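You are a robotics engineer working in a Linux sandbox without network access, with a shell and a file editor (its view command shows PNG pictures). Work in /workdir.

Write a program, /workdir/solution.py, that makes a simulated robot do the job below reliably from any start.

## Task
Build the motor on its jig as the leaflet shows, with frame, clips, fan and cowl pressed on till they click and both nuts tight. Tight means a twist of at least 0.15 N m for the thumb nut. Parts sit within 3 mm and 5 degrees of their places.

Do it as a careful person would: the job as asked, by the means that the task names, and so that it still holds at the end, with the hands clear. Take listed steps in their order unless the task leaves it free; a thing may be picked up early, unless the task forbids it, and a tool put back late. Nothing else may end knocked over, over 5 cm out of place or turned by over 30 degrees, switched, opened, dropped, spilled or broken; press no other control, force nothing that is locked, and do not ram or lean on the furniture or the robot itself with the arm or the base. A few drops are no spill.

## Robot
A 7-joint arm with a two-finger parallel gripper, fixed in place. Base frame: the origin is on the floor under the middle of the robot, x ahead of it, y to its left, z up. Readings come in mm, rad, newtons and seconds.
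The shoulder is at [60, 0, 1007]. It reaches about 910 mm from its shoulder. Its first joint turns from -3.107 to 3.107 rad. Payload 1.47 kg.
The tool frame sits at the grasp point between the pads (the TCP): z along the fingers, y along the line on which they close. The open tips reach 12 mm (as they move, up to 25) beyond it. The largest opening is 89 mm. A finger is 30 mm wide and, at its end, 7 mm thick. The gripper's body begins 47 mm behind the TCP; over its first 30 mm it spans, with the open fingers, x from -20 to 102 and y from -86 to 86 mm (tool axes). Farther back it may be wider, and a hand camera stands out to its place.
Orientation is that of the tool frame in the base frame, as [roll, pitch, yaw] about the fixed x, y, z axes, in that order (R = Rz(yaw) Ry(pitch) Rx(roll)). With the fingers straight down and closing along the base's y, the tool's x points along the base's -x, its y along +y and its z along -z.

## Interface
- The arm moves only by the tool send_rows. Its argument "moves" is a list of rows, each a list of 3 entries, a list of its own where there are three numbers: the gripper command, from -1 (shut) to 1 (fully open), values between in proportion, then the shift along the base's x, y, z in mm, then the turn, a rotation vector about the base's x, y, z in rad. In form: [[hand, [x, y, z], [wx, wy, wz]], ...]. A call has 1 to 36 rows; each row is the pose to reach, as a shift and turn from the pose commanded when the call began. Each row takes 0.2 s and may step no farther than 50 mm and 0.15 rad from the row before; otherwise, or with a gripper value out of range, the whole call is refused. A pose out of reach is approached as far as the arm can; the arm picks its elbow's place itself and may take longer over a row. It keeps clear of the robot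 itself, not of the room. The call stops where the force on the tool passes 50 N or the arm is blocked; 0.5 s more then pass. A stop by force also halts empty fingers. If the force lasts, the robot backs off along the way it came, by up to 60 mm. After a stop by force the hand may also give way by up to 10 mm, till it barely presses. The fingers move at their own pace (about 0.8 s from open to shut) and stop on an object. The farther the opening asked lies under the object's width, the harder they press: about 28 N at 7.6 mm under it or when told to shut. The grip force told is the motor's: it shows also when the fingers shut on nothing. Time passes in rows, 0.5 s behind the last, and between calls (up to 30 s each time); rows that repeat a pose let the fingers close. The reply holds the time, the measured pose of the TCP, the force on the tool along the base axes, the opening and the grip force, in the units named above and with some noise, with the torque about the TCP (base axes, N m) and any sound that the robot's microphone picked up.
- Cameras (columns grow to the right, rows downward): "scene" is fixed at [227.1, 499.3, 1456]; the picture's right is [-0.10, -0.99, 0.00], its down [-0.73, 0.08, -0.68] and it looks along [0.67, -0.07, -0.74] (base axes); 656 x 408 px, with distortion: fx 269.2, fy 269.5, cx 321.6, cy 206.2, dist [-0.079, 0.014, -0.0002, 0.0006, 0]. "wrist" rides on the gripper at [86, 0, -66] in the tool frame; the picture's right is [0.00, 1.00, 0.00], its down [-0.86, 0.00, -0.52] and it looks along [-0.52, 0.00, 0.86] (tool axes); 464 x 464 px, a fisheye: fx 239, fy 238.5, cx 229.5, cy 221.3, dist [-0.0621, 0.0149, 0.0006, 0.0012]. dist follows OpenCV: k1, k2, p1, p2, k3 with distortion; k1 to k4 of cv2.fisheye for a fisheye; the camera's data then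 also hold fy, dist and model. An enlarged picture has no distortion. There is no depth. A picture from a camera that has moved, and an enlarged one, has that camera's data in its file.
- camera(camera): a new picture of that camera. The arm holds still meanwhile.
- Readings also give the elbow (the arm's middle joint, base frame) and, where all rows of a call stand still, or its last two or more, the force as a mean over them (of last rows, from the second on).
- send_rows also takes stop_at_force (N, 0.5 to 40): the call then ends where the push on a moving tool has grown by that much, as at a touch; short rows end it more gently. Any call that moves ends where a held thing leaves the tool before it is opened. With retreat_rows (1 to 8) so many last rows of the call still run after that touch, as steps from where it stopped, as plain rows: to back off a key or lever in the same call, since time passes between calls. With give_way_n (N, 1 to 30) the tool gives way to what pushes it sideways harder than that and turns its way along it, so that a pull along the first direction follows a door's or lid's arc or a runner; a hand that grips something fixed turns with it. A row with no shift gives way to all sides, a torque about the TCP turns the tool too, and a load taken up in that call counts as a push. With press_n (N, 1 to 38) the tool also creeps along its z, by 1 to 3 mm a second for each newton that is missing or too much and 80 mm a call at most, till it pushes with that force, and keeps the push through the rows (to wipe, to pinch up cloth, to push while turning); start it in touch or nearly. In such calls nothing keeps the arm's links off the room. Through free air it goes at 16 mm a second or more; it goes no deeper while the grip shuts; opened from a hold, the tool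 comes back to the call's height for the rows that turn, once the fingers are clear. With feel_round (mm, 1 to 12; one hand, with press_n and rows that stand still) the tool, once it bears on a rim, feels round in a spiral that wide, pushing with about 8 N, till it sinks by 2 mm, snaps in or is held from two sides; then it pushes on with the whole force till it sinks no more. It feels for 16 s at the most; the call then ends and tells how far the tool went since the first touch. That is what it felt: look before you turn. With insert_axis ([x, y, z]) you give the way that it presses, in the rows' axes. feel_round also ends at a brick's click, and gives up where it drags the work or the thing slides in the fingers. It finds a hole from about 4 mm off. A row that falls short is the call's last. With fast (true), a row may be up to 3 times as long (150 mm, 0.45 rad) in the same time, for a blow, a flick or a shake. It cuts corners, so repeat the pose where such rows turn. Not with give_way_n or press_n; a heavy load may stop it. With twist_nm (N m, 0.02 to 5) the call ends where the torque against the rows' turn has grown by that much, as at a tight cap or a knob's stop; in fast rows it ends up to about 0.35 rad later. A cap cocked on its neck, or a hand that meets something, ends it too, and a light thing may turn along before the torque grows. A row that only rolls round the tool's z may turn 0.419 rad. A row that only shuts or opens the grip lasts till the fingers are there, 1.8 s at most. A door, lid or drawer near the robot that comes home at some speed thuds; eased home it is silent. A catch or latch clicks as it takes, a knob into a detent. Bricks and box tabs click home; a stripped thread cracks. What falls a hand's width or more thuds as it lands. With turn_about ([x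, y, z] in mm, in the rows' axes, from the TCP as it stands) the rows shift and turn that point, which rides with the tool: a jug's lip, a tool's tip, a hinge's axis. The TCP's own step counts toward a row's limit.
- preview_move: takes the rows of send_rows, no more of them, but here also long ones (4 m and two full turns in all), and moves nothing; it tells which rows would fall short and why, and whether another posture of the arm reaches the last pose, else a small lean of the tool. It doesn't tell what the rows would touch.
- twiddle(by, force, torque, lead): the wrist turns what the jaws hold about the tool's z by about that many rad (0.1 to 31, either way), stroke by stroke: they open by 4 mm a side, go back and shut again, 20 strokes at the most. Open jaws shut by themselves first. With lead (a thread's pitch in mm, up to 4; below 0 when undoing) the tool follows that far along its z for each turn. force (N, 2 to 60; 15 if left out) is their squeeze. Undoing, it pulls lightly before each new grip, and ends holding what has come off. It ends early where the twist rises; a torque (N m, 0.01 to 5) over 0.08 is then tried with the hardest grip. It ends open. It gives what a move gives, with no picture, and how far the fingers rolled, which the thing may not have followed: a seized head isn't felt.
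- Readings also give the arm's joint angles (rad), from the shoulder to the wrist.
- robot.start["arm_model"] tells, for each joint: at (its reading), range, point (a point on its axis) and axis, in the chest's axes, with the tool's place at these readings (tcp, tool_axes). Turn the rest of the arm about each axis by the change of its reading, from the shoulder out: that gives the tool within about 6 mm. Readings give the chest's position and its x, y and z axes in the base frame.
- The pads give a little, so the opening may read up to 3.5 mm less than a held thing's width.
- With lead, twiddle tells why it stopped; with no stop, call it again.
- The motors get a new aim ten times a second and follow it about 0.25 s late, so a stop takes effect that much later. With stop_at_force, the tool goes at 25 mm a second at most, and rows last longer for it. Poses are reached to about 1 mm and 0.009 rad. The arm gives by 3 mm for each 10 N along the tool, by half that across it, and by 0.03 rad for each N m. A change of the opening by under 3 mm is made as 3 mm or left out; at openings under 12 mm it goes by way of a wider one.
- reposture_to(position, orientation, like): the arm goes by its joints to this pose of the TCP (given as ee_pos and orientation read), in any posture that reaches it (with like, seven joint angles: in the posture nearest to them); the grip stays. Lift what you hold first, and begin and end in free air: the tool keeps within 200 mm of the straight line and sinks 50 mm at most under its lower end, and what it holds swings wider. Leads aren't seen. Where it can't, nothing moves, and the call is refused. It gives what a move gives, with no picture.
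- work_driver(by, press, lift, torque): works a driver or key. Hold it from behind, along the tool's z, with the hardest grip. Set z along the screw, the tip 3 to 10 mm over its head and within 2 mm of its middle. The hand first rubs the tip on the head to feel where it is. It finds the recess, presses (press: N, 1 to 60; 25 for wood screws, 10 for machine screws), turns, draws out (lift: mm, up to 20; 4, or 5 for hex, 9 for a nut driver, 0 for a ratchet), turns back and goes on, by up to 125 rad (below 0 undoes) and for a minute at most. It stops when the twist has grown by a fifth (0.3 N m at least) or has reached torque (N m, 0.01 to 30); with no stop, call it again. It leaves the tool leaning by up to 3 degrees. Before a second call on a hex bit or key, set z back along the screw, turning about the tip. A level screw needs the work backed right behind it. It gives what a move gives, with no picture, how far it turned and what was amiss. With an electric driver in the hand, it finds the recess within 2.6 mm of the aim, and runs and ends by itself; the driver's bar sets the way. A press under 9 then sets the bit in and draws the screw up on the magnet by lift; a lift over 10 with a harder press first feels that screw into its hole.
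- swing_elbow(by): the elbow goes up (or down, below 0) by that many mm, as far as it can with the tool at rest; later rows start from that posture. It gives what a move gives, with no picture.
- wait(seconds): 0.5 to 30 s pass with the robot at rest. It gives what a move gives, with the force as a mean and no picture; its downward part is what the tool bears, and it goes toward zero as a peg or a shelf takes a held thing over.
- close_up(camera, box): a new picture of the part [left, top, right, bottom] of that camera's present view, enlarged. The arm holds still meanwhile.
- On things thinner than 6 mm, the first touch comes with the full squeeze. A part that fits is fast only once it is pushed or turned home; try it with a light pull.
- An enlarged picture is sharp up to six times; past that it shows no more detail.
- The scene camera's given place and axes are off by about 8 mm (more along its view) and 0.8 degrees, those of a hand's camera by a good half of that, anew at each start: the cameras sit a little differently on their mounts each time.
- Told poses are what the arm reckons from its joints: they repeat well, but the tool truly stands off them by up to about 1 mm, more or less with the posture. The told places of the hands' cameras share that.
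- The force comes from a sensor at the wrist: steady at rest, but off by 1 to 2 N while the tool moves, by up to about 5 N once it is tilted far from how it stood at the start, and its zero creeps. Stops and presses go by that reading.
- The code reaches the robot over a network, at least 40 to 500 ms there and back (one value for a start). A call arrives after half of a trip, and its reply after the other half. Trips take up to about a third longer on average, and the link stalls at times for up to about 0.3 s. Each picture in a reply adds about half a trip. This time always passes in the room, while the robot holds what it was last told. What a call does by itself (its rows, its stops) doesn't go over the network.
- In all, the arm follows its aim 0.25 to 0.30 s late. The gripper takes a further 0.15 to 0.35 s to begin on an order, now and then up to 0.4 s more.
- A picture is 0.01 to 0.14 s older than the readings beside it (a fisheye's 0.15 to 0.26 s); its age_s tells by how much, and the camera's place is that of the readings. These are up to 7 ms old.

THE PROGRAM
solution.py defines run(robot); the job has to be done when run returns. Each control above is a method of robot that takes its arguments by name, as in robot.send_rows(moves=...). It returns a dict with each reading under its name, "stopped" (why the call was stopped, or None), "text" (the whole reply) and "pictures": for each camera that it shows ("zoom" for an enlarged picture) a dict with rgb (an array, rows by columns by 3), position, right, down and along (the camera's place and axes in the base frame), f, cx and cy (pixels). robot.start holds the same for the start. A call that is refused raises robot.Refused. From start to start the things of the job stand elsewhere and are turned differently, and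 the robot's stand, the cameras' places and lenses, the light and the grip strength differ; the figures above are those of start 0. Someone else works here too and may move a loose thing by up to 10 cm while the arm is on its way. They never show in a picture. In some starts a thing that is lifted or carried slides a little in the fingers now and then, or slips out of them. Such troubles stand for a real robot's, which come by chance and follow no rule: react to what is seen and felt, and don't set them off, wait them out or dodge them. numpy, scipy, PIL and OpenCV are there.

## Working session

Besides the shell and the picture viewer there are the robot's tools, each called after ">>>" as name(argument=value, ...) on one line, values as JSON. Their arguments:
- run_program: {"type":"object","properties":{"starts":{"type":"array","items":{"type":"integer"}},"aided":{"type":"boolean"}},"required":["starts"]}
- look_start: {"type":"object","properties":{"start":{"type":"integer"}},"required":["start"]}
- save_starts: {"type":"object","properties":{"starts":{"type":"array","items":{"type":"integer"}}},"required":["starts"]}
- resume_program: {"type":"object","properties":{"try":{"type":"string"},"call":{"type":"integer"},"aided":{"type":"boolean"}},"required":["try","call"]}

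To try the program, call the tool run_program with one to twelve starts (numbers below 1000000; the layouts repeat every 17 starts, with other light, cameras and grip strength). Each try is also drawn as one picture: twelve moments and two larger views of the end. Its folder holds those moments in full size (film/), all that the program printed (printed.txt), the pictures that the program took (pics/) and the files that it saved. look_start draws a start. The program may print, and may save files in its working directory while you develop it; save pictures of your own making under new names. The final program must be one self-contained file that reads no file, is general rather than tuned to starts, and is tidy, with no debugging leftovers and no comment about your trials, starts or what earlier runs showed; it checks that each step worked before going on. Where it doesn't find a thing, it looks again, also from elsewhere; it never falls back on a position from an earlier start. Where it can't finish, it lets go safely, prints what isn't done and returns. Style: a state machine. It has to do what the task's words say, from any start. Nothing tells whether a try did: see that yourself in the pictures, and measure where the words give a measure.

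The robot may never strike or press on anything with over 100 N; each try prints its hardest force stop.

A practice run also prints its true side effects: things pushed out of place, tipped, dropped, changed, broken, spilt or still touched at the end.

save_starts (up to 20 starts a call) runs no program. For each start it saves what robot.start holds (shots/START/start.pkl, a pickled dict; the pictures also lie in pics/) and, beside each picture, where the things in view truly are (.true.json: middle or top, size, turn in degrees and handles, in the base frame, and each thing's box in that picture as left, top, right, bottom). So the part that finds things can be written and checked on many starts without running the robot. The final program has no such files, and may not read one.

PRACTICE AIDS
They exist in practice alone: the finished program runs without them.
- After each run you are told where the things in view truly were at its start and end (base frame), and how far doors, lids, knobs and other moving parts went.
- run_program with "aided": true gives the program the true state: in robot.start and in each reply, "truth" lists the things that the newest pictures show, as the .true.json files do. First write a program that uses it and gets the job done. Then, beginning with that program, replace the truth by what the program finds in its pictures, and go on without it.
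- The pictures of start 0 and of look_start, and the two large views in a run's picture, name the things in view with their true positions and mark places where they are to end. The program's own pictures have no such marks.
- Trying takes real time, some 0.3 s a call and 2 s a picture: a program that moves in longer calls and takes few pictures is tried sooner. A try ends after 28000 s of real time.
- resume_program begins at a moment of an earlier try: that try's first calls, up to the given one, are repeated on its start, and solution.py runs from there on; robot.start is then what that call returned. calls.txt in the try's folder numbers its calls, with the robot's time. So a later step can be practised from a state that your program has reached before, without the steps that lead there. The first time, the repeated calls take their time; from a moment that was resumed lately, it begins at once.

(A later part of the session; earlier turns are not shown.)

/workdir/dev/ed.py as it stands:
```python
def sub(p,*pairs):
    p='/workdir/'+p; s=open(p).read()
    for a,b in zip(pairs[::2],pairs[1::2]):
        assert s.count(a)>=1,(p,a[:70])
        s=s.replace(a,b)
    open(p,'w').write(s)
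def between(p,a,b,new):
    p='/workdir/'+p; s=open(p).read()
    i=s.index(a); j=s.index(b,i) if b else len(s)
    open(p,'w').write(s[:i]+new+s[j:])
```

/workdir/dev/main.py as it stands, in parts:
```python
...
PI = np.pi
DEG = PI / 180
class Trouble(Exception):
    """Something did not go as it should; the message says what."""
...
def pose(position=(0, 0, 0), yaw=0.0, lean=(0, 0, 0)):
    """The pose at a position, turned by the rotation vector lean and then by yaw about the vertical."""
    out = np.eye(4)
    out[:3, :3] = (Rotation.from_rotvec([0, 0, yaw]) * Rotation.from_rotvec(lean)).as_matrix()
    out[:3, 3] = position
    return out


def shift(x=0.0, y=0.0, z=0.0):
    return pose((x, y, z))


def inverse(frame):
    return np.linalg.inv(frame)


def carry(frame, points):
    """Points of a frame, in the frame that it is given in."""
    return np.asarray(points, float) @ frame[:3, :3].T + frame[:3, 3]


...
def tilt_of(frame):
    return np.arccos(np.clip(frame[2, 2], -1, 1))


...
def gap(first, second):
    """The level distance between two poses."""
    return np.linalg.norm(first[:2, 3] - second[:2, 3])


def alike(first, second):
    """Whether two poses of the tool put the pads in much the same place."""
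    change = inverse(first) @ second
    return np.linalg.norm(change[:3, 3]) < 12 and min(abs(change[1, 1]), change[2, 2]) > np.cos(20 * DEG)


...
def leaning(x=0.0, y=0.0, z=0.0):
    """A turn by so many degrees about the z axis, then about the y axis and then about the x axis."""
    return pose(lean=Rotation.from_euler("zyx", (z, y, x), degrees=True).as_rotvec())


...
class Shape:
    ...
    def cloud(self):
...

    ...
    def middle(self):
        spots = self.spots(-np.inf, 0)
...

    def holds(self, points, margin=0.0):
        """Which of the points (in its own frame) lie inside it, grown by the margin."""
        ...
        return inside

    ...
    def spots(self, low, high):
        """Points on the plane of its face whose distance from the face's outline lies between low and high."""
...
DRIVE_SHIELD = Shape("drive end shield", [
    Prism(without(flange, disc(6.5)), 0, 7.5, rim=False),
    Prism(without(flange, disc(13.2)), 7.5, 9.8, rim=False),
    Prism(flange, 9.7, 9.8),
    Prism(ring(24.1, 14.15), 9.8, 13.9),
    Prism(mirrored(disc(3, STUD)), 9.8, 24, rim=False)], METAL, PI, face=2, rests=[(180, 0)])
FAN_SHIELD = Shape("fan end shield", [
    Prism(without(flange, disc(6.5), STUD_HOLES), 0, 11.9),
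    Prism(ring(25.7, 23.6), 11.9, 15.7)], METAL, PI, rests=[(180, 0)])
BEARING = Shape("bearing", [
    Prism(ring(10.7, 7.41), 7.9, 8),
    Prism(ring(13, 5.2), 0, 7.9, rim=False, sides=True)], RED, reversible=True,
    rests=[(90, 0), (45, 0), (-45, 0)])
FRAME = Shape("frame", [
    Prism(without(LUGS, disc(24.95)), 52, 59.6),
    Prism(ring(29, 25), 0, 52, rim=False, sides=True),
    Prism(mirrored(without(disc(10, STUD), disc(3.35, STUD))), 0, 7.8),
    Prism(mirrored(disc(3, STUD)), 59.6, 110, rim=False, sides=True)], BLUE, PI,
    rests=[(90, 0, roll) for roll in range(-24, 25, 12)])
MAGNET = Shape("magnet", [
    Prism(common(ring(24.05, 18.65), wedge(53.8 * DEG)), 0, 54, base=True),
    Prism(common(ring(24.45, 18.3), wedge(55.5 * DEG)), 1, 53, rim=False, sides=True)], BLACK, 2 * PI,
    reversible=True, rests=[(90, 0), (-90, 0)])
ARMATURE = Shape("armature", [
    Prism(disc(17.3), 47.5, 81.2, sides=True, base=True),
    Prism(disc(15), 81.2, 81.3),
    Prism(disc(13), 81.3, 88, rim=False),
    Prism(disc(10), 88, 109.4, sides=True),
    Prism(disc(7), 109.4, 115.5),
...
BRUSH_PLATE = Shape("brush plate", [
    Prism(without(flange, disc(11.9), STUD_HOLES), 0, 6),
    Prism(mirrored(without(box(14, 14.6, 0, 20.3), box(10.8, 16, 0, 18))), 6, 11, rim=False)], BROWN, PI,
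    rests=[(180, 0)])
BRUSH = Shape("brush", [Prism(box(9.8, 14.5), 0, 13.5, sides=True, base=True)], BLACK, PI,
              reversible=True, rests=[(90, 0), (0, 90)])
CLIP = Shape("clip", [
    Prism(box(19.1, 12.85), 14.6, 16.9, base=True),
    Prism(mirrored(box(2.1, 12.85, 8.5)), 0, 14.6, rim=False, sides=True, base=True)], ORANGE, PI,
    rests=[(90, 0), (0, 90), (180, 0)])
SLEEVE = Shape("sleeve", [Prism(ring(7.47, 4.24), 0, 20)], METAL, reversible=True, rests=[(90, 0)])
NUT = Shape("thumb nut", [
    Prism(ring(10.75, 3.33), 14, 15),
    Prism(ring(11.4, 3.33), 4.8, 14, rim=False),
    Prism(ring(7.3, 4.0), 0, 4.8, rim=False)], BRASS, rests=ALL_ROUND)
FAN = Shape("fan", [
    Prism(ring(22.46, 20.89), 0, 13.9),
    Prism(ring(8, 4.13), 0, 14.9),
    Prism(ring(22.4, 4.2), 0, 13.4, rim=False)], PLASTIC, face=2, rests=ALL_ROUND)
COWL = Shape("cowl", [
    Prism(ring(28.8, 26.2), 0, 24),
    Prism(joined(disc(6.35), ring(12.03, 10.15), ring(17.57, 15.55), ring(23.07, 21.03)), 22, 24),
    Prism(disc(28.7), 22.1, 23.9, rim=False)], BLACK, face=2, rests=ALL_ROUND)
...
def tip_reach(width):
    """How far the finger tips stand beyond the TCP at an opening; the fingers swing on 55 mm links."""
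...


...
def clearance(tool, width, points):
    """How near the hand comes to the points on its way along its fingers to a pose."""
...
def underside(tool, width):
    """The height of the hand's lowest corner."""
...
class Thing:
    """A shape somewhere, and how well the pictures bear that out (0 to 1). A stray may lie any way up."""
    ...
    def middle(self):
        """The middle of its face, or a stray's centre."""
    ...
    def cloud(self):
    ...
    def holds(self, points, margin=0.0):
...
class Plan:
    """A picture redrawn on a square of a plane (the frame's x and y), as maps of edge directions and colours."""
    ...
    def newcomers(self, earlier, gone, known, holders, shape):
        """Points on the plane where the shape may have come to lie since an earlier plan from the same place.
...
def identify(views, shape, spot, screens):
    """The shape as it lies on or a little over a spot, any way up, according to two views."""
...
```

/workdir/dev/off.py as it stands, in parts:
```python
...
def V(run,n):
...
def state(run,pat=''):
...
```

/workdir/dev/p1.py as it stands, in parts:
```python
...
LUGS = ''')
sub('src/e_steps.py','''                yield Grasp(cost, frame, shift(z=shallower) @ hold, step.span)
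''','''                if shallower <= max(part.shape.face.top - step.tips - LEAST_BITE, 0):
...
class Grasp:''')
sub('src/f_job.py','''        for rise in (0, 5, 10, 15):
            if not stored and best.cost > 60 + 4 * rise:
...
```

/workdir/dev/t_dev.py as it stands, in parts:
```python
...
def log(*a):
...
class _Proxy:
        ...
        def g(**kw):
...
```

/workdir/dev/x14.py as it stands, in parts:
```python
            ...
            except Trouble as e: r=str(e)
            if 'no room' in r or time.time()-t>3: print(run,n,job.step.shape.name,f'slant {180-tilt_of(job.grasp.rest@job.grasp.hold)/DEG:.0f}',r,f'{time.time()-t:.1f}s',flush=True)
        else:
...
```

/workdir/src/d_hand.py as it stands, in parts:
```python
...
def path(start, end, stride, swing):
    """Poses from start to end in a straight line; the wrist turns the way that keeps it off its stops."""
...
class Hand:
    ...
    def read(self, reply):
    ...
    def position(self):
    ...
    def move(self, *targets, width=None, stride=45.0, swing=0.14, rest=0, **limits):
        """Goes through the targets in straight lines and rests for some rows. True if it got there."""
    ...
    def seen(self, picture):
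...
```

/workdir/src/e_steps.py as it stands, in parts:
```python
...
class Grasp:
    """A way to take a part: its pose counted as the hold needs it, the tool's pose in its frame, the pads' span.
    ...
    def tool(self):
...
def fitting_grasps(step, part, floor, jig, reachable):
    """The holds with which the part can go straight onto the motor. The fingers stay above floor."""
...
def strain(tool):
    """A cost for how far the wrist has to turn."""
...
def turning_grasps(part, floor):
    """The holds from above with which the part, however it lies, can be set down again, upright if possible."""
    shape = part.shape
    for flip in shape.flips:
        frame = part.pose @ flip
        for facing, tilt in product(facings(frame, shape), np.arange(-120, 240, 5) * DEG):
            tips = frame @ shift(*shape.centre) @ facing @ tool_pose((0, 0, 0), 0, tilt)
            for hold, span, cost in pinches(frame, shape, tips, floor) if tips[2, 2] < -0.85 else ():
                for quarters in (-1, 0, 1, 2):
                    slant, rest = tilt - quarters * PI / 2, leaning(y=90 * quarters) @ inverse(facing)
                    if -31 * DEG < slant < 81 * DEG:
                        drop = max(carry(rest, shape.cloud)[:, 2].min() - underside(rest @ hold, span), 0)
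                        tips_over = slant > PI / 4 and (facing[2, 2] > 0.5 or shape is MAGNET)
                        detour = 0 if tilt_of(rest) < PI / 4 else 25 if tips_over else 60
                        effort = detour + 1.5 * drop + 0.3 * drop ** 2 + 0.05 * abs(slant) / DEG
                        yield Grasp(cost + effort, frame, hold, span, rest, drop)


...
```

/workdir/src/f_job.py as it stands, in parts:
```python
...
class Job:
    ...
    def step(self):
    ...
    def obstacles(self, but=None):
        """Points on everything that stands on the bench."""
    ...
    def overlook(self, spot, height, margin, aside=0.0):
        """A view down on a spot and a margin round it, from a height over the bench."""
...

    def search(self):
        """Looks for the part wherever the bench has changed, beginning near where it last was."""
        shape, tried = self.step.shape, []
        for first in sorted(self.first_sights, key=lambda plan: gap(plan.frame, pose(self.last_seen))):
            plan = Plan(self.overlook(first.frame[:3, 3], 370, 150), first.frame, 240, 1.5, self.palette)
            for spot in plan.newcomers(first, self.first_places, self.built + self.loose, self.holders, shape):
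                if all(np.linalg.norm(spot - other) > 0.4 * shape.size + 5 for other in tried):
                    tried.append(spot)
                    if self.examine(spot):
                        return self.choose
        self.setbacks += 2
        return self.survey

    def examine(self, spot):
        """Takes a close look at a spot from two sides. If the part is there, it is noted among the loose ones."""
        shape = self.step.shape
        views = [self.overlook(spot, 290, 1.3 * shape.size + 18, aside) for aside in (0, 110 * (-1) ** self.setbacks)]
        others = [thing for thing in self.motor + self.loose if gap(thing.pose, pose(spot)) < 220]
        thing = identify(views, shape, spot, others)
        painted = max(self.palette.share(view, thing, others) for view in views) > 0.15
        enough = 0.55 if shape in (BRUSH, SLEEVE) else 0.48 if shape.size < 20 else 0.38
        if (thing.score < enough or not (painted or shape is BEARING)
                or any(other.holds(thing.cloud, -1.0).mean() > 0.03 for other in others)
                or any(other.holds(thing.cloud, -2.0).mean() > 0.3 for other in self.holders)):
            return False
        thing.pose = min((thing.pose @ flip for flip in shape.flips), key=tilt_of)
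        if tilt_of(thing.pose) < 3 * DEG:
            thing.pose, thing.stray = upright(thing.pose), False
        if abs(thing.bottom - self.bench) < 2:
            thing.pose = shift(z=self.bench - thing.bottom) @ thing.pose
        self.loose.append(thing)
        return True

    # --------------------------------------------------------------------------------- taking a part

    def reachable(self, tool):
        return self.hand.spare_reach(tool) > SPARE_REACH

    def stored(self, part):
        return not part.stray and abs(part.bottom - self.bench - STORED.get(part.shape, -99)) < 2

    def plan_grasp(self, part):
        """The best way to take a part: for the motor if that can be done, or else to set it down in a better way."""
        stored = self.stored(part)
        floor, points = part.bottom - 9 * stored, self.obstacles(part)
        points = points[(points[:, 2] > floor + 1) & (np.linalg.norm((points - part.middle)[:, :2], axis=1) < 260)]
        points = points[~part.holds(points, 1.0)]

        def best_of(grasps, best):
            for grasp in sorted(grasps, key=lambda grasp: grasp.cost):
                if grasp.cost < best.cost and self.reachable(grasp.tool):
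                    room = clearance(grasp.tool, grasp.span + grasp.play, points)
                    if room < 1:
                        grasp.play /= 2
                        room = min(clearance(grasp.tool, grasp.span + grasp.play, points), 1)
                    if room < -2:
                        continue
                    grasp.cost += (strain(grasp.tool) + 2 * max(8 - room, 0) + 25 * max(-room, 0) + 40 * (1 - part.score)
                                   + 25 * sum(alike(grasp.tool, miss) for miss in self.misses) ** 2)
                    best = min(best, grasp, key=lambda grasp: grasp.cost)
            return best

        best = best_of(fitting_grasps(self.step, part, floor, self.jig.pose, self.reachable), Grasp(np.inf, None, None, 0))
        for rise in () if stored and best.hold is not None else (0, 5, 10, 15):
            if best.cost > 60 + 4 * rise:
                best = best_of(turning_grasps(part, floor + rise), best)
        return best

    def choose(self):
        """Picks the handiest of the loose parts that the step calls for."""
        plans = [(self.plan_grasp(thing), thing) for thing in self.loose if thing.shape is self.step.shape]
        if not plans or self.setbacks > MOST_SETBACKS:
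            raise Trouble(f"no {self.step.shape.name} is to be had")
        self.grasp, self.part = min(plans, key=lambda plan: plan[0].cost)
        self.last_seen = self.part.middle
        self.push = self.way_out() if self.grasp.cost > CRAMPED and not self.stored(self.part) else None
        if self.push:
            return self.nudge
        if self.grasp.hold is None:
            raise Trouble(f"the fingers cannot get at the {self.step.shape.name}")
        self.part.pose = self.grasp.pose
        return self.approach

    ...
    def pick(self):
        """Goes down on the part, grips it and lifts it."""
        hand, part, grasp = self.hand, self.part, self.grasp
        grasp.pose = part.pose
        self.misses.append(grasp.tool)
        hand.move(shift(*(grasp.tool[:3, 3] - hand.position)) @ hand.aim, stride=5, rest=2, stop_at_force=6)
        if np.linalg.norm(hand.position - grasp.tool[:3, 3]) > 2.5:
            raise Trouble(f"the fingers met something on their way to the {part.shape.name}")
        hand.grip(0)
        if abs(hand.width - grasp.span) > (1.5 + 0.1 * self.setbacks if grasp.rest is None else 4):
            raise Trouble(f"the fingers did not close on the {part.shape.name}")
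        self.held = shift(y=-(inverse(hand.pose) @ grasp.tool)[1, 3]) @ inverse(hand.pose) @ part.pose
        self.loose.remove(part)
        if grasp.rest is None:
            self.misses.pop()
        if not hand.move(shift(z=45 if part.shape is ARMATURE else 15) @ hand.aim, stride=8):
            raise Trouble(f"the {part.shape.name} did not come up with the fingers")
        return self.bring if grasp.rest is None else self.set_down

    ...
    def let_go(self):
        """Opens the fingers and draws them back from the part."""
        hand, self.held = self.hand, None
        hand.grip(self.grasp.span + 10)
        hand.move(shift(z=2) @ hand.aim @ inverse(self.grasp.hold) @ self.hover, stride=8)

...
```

View /workdir/runs/030_start48/film.png

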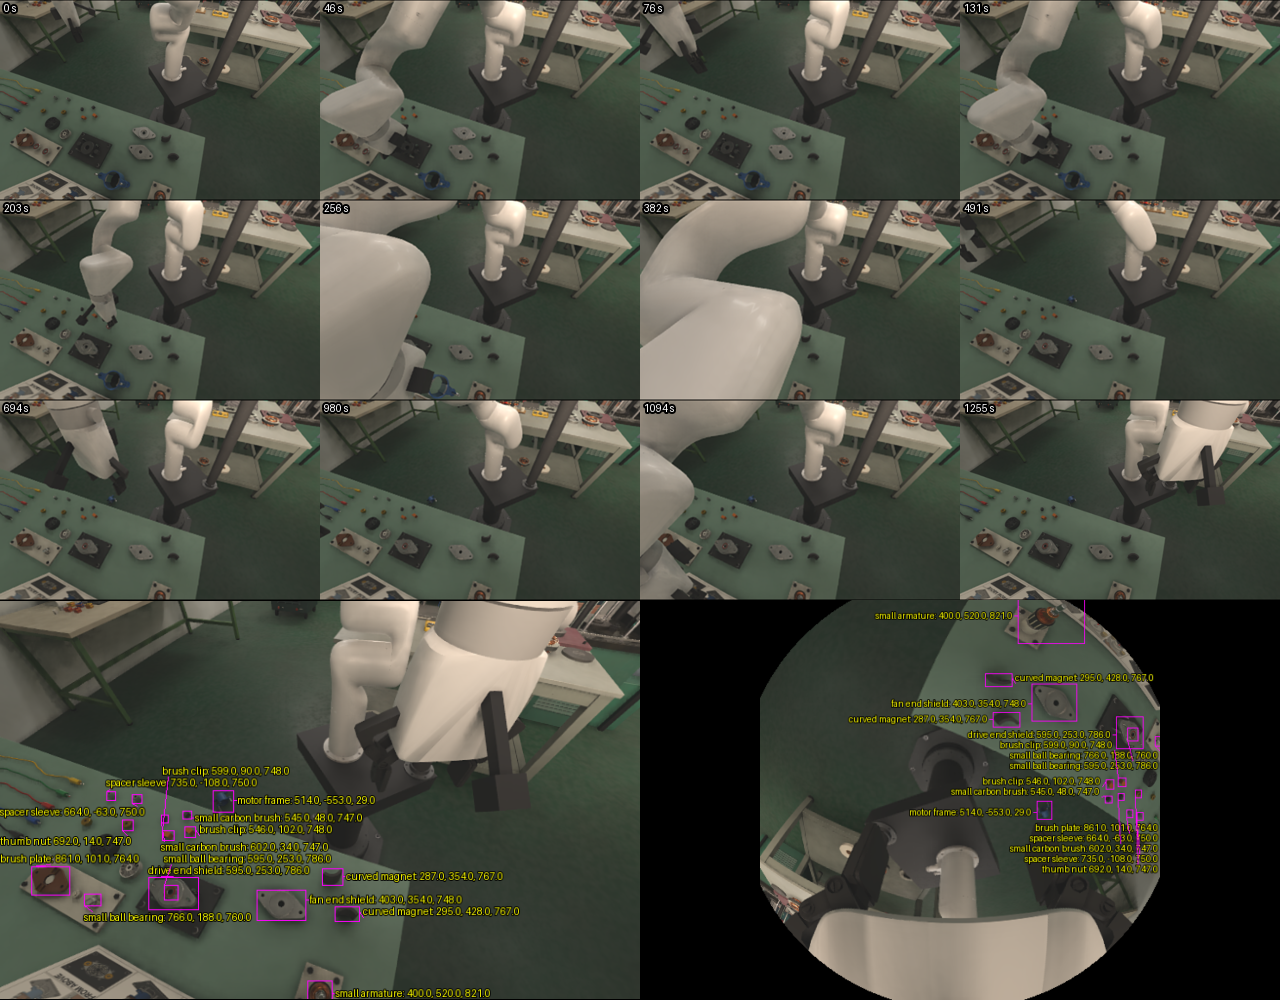

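```bash
cd /workdir; cp -r src src_030; cd dev; cat > /tmp/e2.py <<'EOF'
from ed import *
sub('src/e_steps.py',
"""                        drop = max(carry(rest, shape.cloud)[:, 2].min() - underside(rest @ hold, span), 0)
                        tips_over = slant > PI / 4 and (facing[2, 2] > 0.5 or shape is MAGNET)
                        detour = 0 if tilt_of(rest) < PI / 4 else 25 if tips_over else 60
                        effort = detour + 1.5 * drop + 0.3 * drop ** 2 + 0.05 * abs(slant) / DEG
                        yield Grasp(cost + effort, frame, hold, span, rest, drop)
""",
"""                        cloud = carry(rest, shape.cloud)
                        drop = max(cloud[:, 2].min() - underside(rest @ hold, span), 0)
                        tips_over = slant > PI / 4 and (facing[2, 2] > 0.5 or shape is MAGNET)
                        detour = 0 if tilt_of(rest) < PI / 4 else 25 if tips_over else 60
                        effort = detour + 1.5 * drop + 0.3 * drop ** 2 + 0.05 * abs(slant) / DEG
                        if clearance(shift(z=drop + 2) @ rest @ hold, span + 10, cloud) > 1.5:
                            yield Grasp(cost + effort, frame, hold, span, rest, drop)
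""")
between('src/f_job.py','    def search(self):','    def examine(','''    def search(self):
        """Looks for the part wherever the bench has changed, beginning near where it last was.

        Places where the fingers have missed it again and again come last, and so do the tops of other parts.
        """
        shape, tried, unlikely = self.step.shape, [], []

        def misses_at(spot):
            return sum(gap(miss, pose(spot)) < shape.size + 20 for miss in self.misses)

        for first in sorted(self.first_sights, key=lambda plan: gap(plan.frame, pose(self.last_seen))):
            plan = Plan(self.overlook(first.frame[:3, 3], 370, 150), first.frame, 240, 1.5, self.palette)
            for spot in plan.newcomers(first, self.first_places, self.built + self.loose, self.holders, shape):
                if all(np.linalg.norm(spot - other) > 0.4 * shape.size + 5 for other in tried):
                    tried.append(spot)
                    if misses_at(spot) > 2:
                        unlikely.append(spot)
                    elif self.examine(spot):
                        return self.choose
        if self.setbacks > 3:
            beneath = sorted(self.loose, key=lambda thing: gap(thing.pose, pose(self.last_seen)))[:5]
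            unlikely += [np.r_[thing.middle[:2], thing.cloud[:, 2].max()] for thing in beneath]
        if any(self.examine(spot) for spot in sorted(unlikely, key=misses_at)):
            return self.choose
        self.setbacks += 2
        return self.survey

''')
sub('src/f_job.py',
"""        if (thing.score < enough or not (painted or shape is BEARING)
                or any(other.holds(thing.cloud, -1.0).mean() > 0.03 for other in others)
                or any(other.holds(thing.cloud, -2.0).mean() > 0.3 for other in self.holders)):
            return False
""",
"""        if thing.score < enough or not (painted or shape is BEARING) or self.impossible(thing, others):
            return False
""",
"""    # --------------------------------------------------------------------------------- taking a part
""",
"""    def impossible(self, thing, others):
        \"\"\"Whether the thing would be sunk into one of the others or into a holder.\"\"\"
        return (any(other.holds(thing.cloud, -1.0).mean() > 0.03 for other in others)
                or any(holder.holds(thing.cloud, -2.0).mean() > 0.3
                       or thing.holds(carry(holder.pose, holder.shape.spots(-np.inf, -1)), -1.5).sum() > 2
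                       for holder in self.holders))

    # --------------------------------------------------------------------------------- taking a part
""")
between('src/f_job.py','        stored = self.stored(part)\n','    def choose(','''        stored, points = self.stored(part), self.obstacles(part)
        points = points[np.linalg.norm((points - part.middle)[:, :2], axis=1) < 260]
        points = points[~part.holds(points, 1.0)]

        def best_of(grasps, floor, best):
            above = points[points[:, 2] > floor + 1]
            for grasp in sorted(grasps, key=lambda grasp: grasp.cost):
                if grasp.cost < best.cost and self.reachable(grasp.tool):
                    room = clearance(grasp.tool, grasp.span + grasp.play, above)
                    if room < 1:
                        grasp.play /= 2
                        room = min(clearance(grasp.tool, grasp.span + grasp.play, above), 1)
                    if room < -2:
                        continue
                    grasp.cost += (strain(grasp.tool) + 2 * max(8 - room, 0) + 25 * max(-room, 0) + 40 * (1 - part.score)
                                   + 25 * sum(alike(grasp.tool, miss) for miss in self.misses) ** 2)
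                    best = min(best, grasp, key=lambda grasp: grasp.cost)
            return best

        best, floors = Grasp(np.inf, None, None, 0), (part.bottom - 9 * stored, max(part.bottom - 9, self.bench))
        for floor in floors:
            if best.hold is None:
                best = best_of(fitting_grasps(self.step, part, floor, self.jig.pose, self.reachable), floor, best)
        for rise in () if stored and best.hold is not None else (0, 5, 10, 15):
            if best.cost > 60 + 4 * rise:
                best = best_of(turning_grasps(part, floors[0] + rise), floors[0], best)
        return best

''')
sub('src/f_job.py',
"""        if grasp.rest is None:
            self.misses.pop()
        if not hand.move(shift(z=45 if part.shape is ARMATURE else 15) @ hand.aim, stride=8):
            raise Trouble(f"the {part.shape.name} did not come up with the fingers")
""",
"""        kept = hand.move(shift(z=45 if part.shape is ARMATURE else 15) @ hand.aim, stride=8)
        if self.holding and hand.position[2] < grasp.tool[2, 3] + 5:
            self.let_go()
            raise Trouble(f"what the fingers took for the {part.shape.name} does not come loose")
        if grasp.rest is None:
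            self.misses.pop()
        if not kept:
            raise Trouble(f"the {part.shape.name} did not come up with the fingers")
""")
EOF
PYTHONPATH=. python3 /tmp/e2.py; cd ..; dev/build.sh t_dev.py; cat dev/x10.py; cat > dev/x21.py <<'EOF'
from off import *
def rep(job):
    for p in [t for t in job.loose if t.shape is job.step.shape]:
        t=time.time(); g=job.plan_grasp(p)
        if g.hold is None: print('   none',time.time()-t); continue
        print(f"   {p.shape.name} stored {job.stored(p)} cost {g.cost:.0f} tilt {180-tilt_of(g.tool)/DEG:.0f} span {g.span:.1f} under {underside(g.tool,g.span)-p.bottom:.1f}", '' if g.rest is None else f"TURN to {tilt_of(g.rest)/DEG:.0f} slant {180-tilt_of(g.rest@g.hold)/DEG:.0f} drop {g.drop:.1f} clear {clearance(shift(z=g.drop+2)@g.rest@g.hold,g.span+10,carry(g.rest,p.shape.cloud)):.1f}",f'{time.time()-t:.1f}s')
for a in sys.argv[1:]:
    r,n=a.split(':'); print(a); rep(state(r,n))
EOF
cd dev; python3 x21.py 030_start46:0189_6 030_start46:0203_6 030_start46:0210_6 030_start46:0217_6 030_start46:0224_6 030_start48:0130_2; grep -h -B0 "TURN" ../runs/02[6-9]*/log.txt ../runs/030*/log.txt | wc -l
```

```text
from dims import *
import re,main
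from multiprocessing import Pool
main.PEG=HOLDERS[BEARING]; main.STAND=HOLDERS[ARMATURE]
sh={'clip':CLIP,'brush':BRUSH,'sleeve':SLEEVE,'magnet':MAGNET,'thumbnut':NUT,'frame':FRAME,'armature':ARMATURE,'bearing':BEARING,'brushpla':BRUSH_PLATE,'fan':FAN,'cowl':COWL,'driveend':DRIVE_SHIELD,'fanendsh':FAN_SHIELD}
cases=[]
for run in sys.argv[2:]:
    L=open(glob.glob(f'/workdir/runs/{run}*/log.txt')[0]).read(); seen=[]
    for m in re.finditer(r'identify at \[(.*?)\].*\n\s+fit (\d+)_\d_(\w+) s(\S+)',L):
        sp=np.array([float(x) for x in m[1].split()])
        if not re.search(sys.argv[1],m[3]) or any(k==m[3] and np.linalg.norm(sp-o)<12 for k,o in seen): continue
        seen.append((m[3],sp)); cases.append((run,int(m[2]),m[3],sp,m[4]))
def one(c):
    run,n,k,sp,old=c; job=state(run)
    ns=sorted(int(f[-8:-4]) for f in glob.glob(f'/workdir/runs/{run}*/views/*')); vs=[V(run,ns[ns.index(n)-1]),V(run,n)]
    t=identify(vs,sh[k],carry(job.jig.pose,sp),[])
    clean=support(vs,replace(t,stray=False),[]) if tilt_of(t.pose)<.5 else 0
    col=max(job.palette.share(v,t,[]) for v in vs)
    print(run[-1],n,k,'s%.2f c%.2f p%.2f t%.0f b%.1f'%(t.score,clean,col,tilt_of(t.pose)/DEG,t.bottom-job.bench)) if t.score>.3 else 0
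    v=vs[0]; im=v.picture['rgb'][...,::-1].copy(); im=(np.clip(im/np.percentile(im,99.5),0,1)**0.7*255).astype(np.uint8)
    p=v.project(t.cloud); c0=(p.min(0)+p.max(0))/2; h=np.ptp(p,axis=0).max()*.65; kk=95/h
    im=cv2.warpAffine(im,np.array([[kk,0,95-kk*c0[0]],[0,kk,95-kk*c0[1]]]),(190,190),flags=2)
    for q in (v.project(carry(t.pose,v.edges_of(t)[:,:3]))-c0)*kk+95: im[int(q[1])%190,int(q[0])%190]=(0,0,255)
    for i,s in enumerate((f'{run[-1]}:{n} {k[:6]} t{tilt_of(t.pose)/DEG:.0f} b{t.bottom-job.bench:.0f}',f's{t.score:.2f} c{clean:.2f} p{col:.2f}')):
        for cc,w in (((0,0,0),3),((0,255,255),1)): cv2.putText(im,s,(2,12+172*i),0,0.45,cc,w)
    return t.score,im
cv2.setNumThreads(1)
with Pool(2) as P: R=P.map(one,cases)
ims=[im for s,im in R if s>0.25]; print(len(R),len(ims))
while len(ims)%10: ims.append(0*ims[0])
cv2.imwrite('/workdir/pics/m.png',np.vstack([np.hstack(ims[i:i+10]) for i in range(0,len(ims),10)]))
030_start46:0189_6
   brush plate stored True cost 39 tilt 28 span 58.0 under -8.4  0.8s
030_start46:0203_6
   brush plate stored False cost 32 tilt 24 span 58.0 under -7.5  0.0s
030_start46:0210_6
   brush plate stored False cost 35 tilt 24 span 58.0 under -7.5  0.0s
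030_start46:0217_6
   brush plate stored False cost 36 tilt 24 span 58.0 under -7.5  0.0s
030_start46:0224_6
   brush plate stored False cost 36 tilt 24 span 58.0 under -7.5  0.0s
030_start48:0130_2
   frame stored False cost 107 tilt 29 span 58.0 under 24.6 TURN to 90 slant 5 drop 0.0 clear 1.8 2.3s
283
```

```bash
cd /workdir/dev; cat > x22.py <<'EOF'
from off import *
import re,os
from multiprocessing import Pool
cases=[]
for d in sorted(glob.glob('/workdir/runs/02[89]*')+glob.glob('/workdir/runs/030*')):
    L=open(d+'/log.txt').read()
    for m in re.finditer(r'== (\d+) ([a-z ]+) choose call (\d+) .*\n.*joints.*\n.*grasp at.*cost (\d+) span (\S+) TURN to (\d+) slant (\d+) drop (\S+)',L):
        cases.append((os.path.basename(d),)+m.groups())
def one(c):
    run,k,name,n,cost,span,to,slant,drop=c
    job=state(run,f'{int(n):04d}_{k}_choose')
    g=min((job.plan_grasp(t) for t in job.loose if t.shape is job.step.shape),key=lambda g:g.cost)
    if abs(g.cost-float(cost))>3 or name in('frame',):
        print(run,n,name,f'old {cost} to {to} slant {slant} drop {drop} -> new {g.cost:.0f}', '' if g.rest is None else f"to {tilt_of(g.rest)/DEG:.0f} slant {180-tilt_of(g.rest@g.hold)/DEG:.0f} drop {g.drop:.1f}",flush=True)
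cv2.setNumThreads(1); print(len(cases))
with Pool(2) as P: P.map(one,cases,1)
EOF
OMP_NUM_THREADS=1 python3 x22.py; cat x7.py | head -40
```

```text
81
028_start25 372 bearing old 177 to 0 slant 65 drop 0.0 -> new 118 to 90 slant 20 drop 0.0
028_start25 386 bearing old 200 to 0 slant 60 drop 2.7 -> new 117 to 90 slant 20 drop 0.0
028_start25 405 bearing old 199 to 90 slant 0 drop 0.0 -> new 115 to 90 slant 15 drop 0.0
028_start25 570 bearing old 224 to 90 slant 0 drop 0.0 -> new 118 to 90 slant 20 drop 0.0
028_start25 582 bearing old 217 to 90 slant 5 drop 0.0 -> new 119 to 90 slant 15 drop 0.0
028_start25 594 bearing old 234 to 90 slant 25 drop 0.0 -> new 117 to 90 slant 20 drop 0.0
028_start25 607 bearing old 238 to 90 slant 30 drop 0.0 -> new 118 to 90 slant 15 drop 0.0
028_start25 617 bearing old 244 to 90 slant 0 drop 0.0 -> new 118 to 90 slant 20 drop 0.0
028_start27 44 drive end shield old 125 to 0 slant 10 drop 0.0 -> new 90 to 0 slant 10 drop 0.0
Still running in the background as job /tmp/bash_jobs.1000/5a690f8c9516 (pid 8858).
```

```bash
cat /tmp/bash_jobs.1000/5a690f8c9516/stdout /tmp/bash_jobs.1000/5a690f8c9516/stderr | tail -20; top -bn1 | head -12
```

```text
81
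028_start25 372 bearing old 177 to 0 slant 65 drop 0.0 -> new 118 to 90 slant 20 drop 0.0
028_start25 386 bearing old 200 to 0 slant 60 drop 2.7 -> new 117 to 90 slant 20 drop 0.0
028_start25 405 bearing old 199 to 90 slant 0 drop 0.0 -> new 115 to 90 slant 15 drop 0.0
028_start25 570 bearing old 224 to 90 slant 0 drop 0.0 -> new 118 to 90 slant 20 drop 0.0
028_start25 582 bearing old 217 to 90 slant 5 drop 0.0 -> new 119 to 90 slant 15 drop 0.0
028_start25 594 bearing old 234 to 90 slant 25 drop 0.0 -> new 117 to 90 slant 20 drop 0.0
028_start25 607 bearing old 238 to 90 slant 30 drop 0.0 -> new 118 to 90 slant 15 drop 0.0
028_start25 617 bearing old 244 to 90 slant 0 drop 0.0 -> new 118 to 90 slant 20 drop 0.0
028_start27 44 drive end shield old 125 to 0 slant 10 drop 0.0 -> new 90 to 0 slant 10 drop 0.0
028_start25 628 bearing old 236 to 90 slant 5 drop 0.0 -> new 114 to 90 slant 20 drop 0.0
028_start28 373 clip old 111 to 90 slant 25 drop 0.0 -> new 99 to 90 slant 30 drop 0.0
028_start29 417 bearing old 92 to 90 slant 55 drop 1.9 -> new 71 to 0 slant 20 drop 1.0
top - 23:11:02 up  7:40,  0 users,  load average: 2.01, 1.83, 1.50
Tasks: 84 total, 3 running, 81 sleep, 0 d-sleep, 0 stopped, 0 zombie
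%Cpu(s): 97.7 us,  2.3 sy,  0.0 ni,  0.0 id,  0.0 wa,  0.0 hi,  0.0 si,  0.0 st 
MiB Mem :   3984.7 total,   3432.0 free,    534.8 used,    283.9 buff/cache     
MiB Swap:      0.0 total,      0.0 free,      0.0 used.   3449.9 avail Mem 

  PID USER      PR  NI    VIRT    RES    SHR S  %CPU  %MEM     TIME+ COMMAND
 8863 agent     20   0  421196 102884  17988 R 100.0   2.5  11:12.37 python3.13
 8862 agent     20   0  421088 103264  17988 R  97.6   2.5  11:12.67 python3.13
    1 root      10 -10   66048  13980   9968 S   0.0   0.3   2:09.79 process_a+
    2 root      20   0       0      0      0 S   0.0   0.0   0:00.00 kthreadd
    3 root      20   0       0      0      0 S   0.0   0.0   0:00.00 pool_work+
```

```bash
tail -n +14 /tmp/bash_jobs.1000/5a690f8c9516/stdout; cd /workdir; grep -h "TURN" runs/02[5-9]*/log.txt runs/030*/log.txt -B2 | grep -A2 "frame choose" | grep TURN | cut -c1-140
```

```text
030_start42 109 frame old 104 to 90 slant 15 drop 0.0 -> new 104 to 90 slant 15 drop 0.0
030_start42 127 frame old 52 to 0 slant 75 drop 0.9 -> new 106 to 90 slant 0 drop 0.0
030_start48 130 frame old 75 to 0 slant 75 drop 5.2 -> new 107 to 90 slant 5 drop 0.0
from off import *
job=state('021_start2','0036')
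B=job.bench
job.hand.robot=None
for k,rest,at in [(11,(90,0),(150,-60)),(3,(90,0),(-300,-100)),(3,(-90,0),(-300,-100)),(7,(0,90),(150,-60)),(9,(90,0),(150,-60)),(9,(0,90),(150,-60)),(9,(180,0),(150,-60)),(15,(90,0),(150,-60)),(15,(180,0),(150,-60)),(7,(90,0),(150,-60)),(17,(180,0),(150,-60)),(17,(90,0),(150,-60)),(18,(90,0),(150,-60)),(6,(180,0),(-300,-100)),(14,(180,0),(-300,-100)),(5,(76,0),(-300,-100)),(2,(90,0,12),(-100,140)),(5,(90,0),(-300,-100)),(5,(101,0),(-300,-100)),(18,(180,0),(150,-60)),(1,(90,0),(150,-60)),(0,(180,0),(-300,-100))]:
    st=STEPS[k]; sh=st.shape
    job.loose=[]; job.built=[]
    Job.step=property(lambda s,st=st:st)
    p=Thing(sh,pose(yaw=0.9)@leaning(*rest),stray=True); c=carry(job.jig.pose,(*at,0))
    p.pose=shift(*c[:2]-p.middle[:2],B-p.bottom)@p.pose
    t=time.time(); g=job.plan_grasp(p)
    if g.hold is None: print(sh.name,rest,'none'); continue
    T=g.tool; tip=carry(T,(0,0,tip_reach(g.span)))
    f=contact(carry(inverse(g.hold@shift(z=tip_reach(g.span))),sh.skin))
    job.grasp=g; t1=time.time()-t; pl=job.free_place()
    print(f"{sh.name:9.9}{str(rest):12} cost {g.cost:.0f} span {g.span:.1f} tilt {np.arcsin(-T[2,0])/DEG:.0f} wrist {wrist_turn(T)/DEG:.0f} tip h {tip[2]-B:.1f} under {underside(T,g.span)-B:.1f} len {f[2]:.0f} to {tilt_of(g.rest)/DEG:.0f} slant {180-tilt_of(g.rest@g.hold)/DEG:.0f} drop {g.drop:.1f} tip own {carry(g.hold,(0,0,tip_reach(g.span))).round()} {t1:.1f}s {time.time()-t-t1:.1f}s",carry(inverse(job.jig.pose)@pl,sh.centre)[:2].round(),round(wrist_turn(pl@g.hold)/DEG))
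   grasp at [557.74 411.1  781.79] wrist 105 tilt 10 room 18 cost 51 span 58.0 TURN to 0 slant 80 drop 0.0
   grasp at [619.5  403.95 781.69] wrist 26 tilt 15 room 14 cost 104 span 58.0 TURN to 90 slant 15 drop 0.0
   grasp at [554.71 437.59 781.71] wrist 91 tilt 15 room 24 cost 52 span 58.0 TURN to 0 slant 75 drop 0.9
   grasp at [547.16 441.73 794.2 ] wrist -24 tilt 9 room 5 cost 75 span 58.0 TURN to 0 slant 75 drop 5.2
```

```bash
cd /workdir/dev; cat > /tmp/e3.py <<'EOF'
from ed import *
sub('src/e_steps.py',"if clearance(shift(z=drop + 2) @ rest @ hold, span + 10, cloud) > 1.5:","if clearance(shift(z=drop) @ rest @ hold, span + 10, cloud) > 0.5:")
sub('src/f_job.py',"hand.move(shift(z=2) @ hand.aim @ inverse(self.grasp.hold) @ self.hover, stride=8)","hand.move(hand.aim @ inverse(self.grasp.hold) @ self.hover, stride=8)")
sub('dev/x21.py',"shift(z=g.drop+2)","shift(z=g.drop)")
EOF
PYTHONPATH=. python3 /tmp/e3.py; cd ..; dev/build.sh t_dev.py; cd dev; python3 x21.py 030_start42:0109_2 030_start42:0127_2 030_start48:0130_2
cat > x23.py <<'EOF'
from off import *
job=state('030_start48','0130_2'); B=job.bench
job.loose=[t for t in job.loose if t.shape is not FRAME]
for roll in (-24,-12,0,12,24):
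  for yaw in (0.3,2.5):
    p=Thing(FRAME,pose(yaw=yaw)@leaning(90,0,roll),stray=True); c=carry(job.jig.pose,(-170,60,0))
    p.pose=shift(*c[:2]-p.middle[:2],B-p.bottom)@p.pose
    g=job.plan_grasp(p)
    print(roll,yaw,f"cost {g.cost:.0f} to {tilt_of(g.rest)/DEG:.0f} slant {180-tilt_of(g.rest@g.hold)/DEG:.0f} drop {g.drop:.1f} clear {clearance(shift(z=g.drop)@g.rest@g.hold,g.span+10,carry(g.rest,p.shape.cloud)):.1f} tip {carry(g.hold,(0,0,tip_reach(g.span))).round()}")
EOF
python3 x23.py
```

```text
030_start42:0109_2
   frame stored False cost 104 tilt 15 span 58.0 under 16.6 TURN to 90 slant 15 drop 0.0 clear 2.1 3.3s
030_start42:0127_2
   frame stored False cost 52 tilt 15 span 58.0 under 16.6 TURN to 0 slant 75 drop 0.9 clear 1.5 0.6s
030_start48:0130_2
   frame stored False cost 107 tilt 29 span 58.0 under 24.6 TURN to 90 slant 5 drop 0.0 clear 1.7 2.1s
-24 0.3 cost 92 to 90 slant 5 drop 0.0 clear 2.1 tip [ 3. -7. 34.]
-24 2.5 cost 91 to 90 slant 5 drop 0.0 clear 2.1 tip [ 3. -7. 34.]
-12 0.3 cost 92 to 90 slant 0 drop 0.0 clear 1.5 tip [ 2. -8. 34.]
-12 2.5 cost 90 to 90 slant 0 drop 0.0 clear 1.5 tip [ 2. -8. 34.]
0 0.3 cost 37 to 0 slant 70 drop 0.0 clear 1.8 tip [ 0. -8. 26.]
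0 2.5 cost 35 to 0 slant 75 drop 0.0 clear 2.1 tip [ 0. -8. 28.]
12 0.3 cost 92 to 90 slant 0 drop 0.0 clear 1.5 tip [-2. -8. 34.]
12 2.5 cost 90 to 90 slant 0 drop 0.0 clear 1.5 tip [-2. -8. 34.]
24 0.3 cost 92 to 90 slant 5 drop 0.0 clear 2.1 tip [-3. -7. 34.]
24 2.5 cost 91 to 90 slant 5 drop 0.0 clear 2.1 tip [-3. -7. 34.]
```

```bash
cd /workdir/dev; cat > x24.py <<'EOF'
from off import *
import re,os
from multiprocessing import Pool
sh={'clip':CLIP,'brush':BRUSH,'sleeve':SLEEVE,'magnet':MAGNET,'thumbnut':NUT,'frame':FRAME,'armature':ARMATURE,'bearing':BEARING,'brushpla':BRUSH_PLATE,'fan':FAN,'cowl':COWL,'driveend':DRIVE_SHIELD,'fanendsh':FAN_SHIELD}
cases=[]
for d in sorted(glob.glob('/workdir/runs/02[89]*')+glob.glob('/workdir/runs/030*')):
    run=os.path.basename(d); L=open(d+'/log.txt').read(); seen=[]
    for m in re.finditer(r'identify at \[(.*?)\].*\n\s+fit (\d+)_\d_(\w+) s(\S+).*\n\s+fit (\d+)_\d_(\w+) s(\S+).*\n== \d+ [a-z ]+ choose',L):
        sp=np.array([float(x) for x in m[1].split()])
        if not ((110<sp[0]<400 and 20<sp[1]<140) or np.hypot(sp[0]+325,sp[1]-50)<70): continue
        if run!='030_start44' and any(k==m[3] and np.linalg.norm(sp-o)<12 for k,o in seen): continue
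        seen.append((m[3],sp)); cases.append((run,int(m[2]),m[3],sp,m[4]))
def one(c):
    run,n,k,sp,old=c; job=state(run)
    ns=sorted(int(f[-8:-4]) for f in glob.glob(f'/workdir/runs/{run}*/views/*')); vs=[V(run,ns[ns.index(n)-1]),V(run,n)]
    t=identify(vs,sh[k],carry(job.jig.pose,sp),[])
    cnt=max(t.holds(carry(h.pose,h.shape.spots(-np.inf,-1)),-1.5).sum() for h in job.holders)
    print(run,n,k,'s%.2f t%.0f b%.1f'%(t.score,tilt_of(t.pose)/DEG,t.bottom-job.bench),'cnt',cnt,job.impossible(t,[]),flush=True)
cv2.setNumThreads(1); print(len(cases))
with Pool(2) as P: P.map(one,cases,1)
EOF
OMP_NUM_THREADS=1 timeout 550 python3 x24.py
```

```text
0
```

```bash
cd /workdir/dev; grep -A4 "identify at \[-297" ../runs/030_start44/log.txt | head -8 | cut -c1-120; sed -i 's/\\n\\s+fit (\\d+)_\\d_(\\w+) s(\\S+).\*\\n\\s+fit (\\d+)_\\d_(\\w+) s(\\S+).\*\\n==/\\n\\s+fit (\\d+)_\\d_(\\w+) s(\\S+).*\\n==/' x24.py; grep finditer x24.py; OMP_NUM_THREADS=1 timeout 550 python3 x24.py
```

```text
   identify at [-297.     79.82  -33.6 ] 8s [0.72, 0.68, 0.58, 0.57, 0.56, 0.56, 0.55, 0.52] tilt 101 bottom 2.0
   fit 0314_4_brush s0.59 n109 J[-296.67   74.03  -23.69] yaw-48.2 up[ 0.24 56.32]
== 7 brush choose call 314 real 564
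   joints [ 0.6   0.58  0.24  1.27 -0.13  1.31 -0.11]
   grasp at [500.76 106.45 772.47] wrist -137 tilt 0 room 20 cost 11 span 10.0
    for m in re.finditer(r'identify at \[(.*?)\].*\n\s+fit (\d+)_\d_(\w+) s(\S+).*\n== \d+ [a-z ]+ choose',L):
27
028_start27 483 bearing s0.77 t0 b7.3 cnt 0 False
028_start28 250 brushpla s0.85 t14 b-0.2 cnt 0 False
028_start28 350 clip s0.89 t90 b-0.6 cnt 0 False
028_start29 200 brushpla s0.85 t15 b-0.7 cnt 0 False
028_start29 417 bearing s0.68 t50 b6.1 cnt 0 False
028_start32 105 bearing s0.84 t0 b17.8 cnt 0 False
028_start32 289 brushpla s0.85 t0 b17.8 cnt 0 False
029_start33 263 brushpla s0.85 t10 b-0.4 cnt 0 False
029_start35 254 brushpla s0.85 t0 b7.0 cnt 0 False
029_start34 231 armature s0.70 t0 b7.4 cnt 0 False
029_start38 304 brushpla s0.86 t0 b18.1 cnt 0 False
030_start42 77 bearing s0.89 t0 b17.7 cnt 0 False
030_start42 244 brushpla s0.87 t0 b17.8 cnt 0 False
030_start44 93 bearing s0.86 t1 b8.0 cnt 0 False
030_start44 314 brush s0.69 t100 b2.1 cnt 27 True
030_start44 216 brushpla s0.86 t13 b0.6 cnt 0 False
030_start44 367 brush s0.60 t94 b0.8 cnt 25 True
030_start44 555 brush s0.61 t100 b1.2 cnt 30 True
030_start44 593 brush s0.60 t91 b-0.7 cnt 0 False
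030_start44 623 brush s0.55 t92 b-0.0 cnt 25 True
030_start44 650 brush s0.61 t91 b-0.1 cnt 6 True
030_start44 676 brush s0.58 t93 b0.6 cnt 24 True
030_start46 203 brushpla s0.87 t3 b20.5 cnt 0 False
030_start46 210 brushpla s0.78 t1 b19.8 cnt 0 False
030_start47 78 bearing s0.71 t14 b8.6 cnt 0 False
030_start48 77 bearing s0.65 t50 b6.9 cnt 0 False
030_start47 202 armature s0.75 t0 b7.8 cnt 0 False
```

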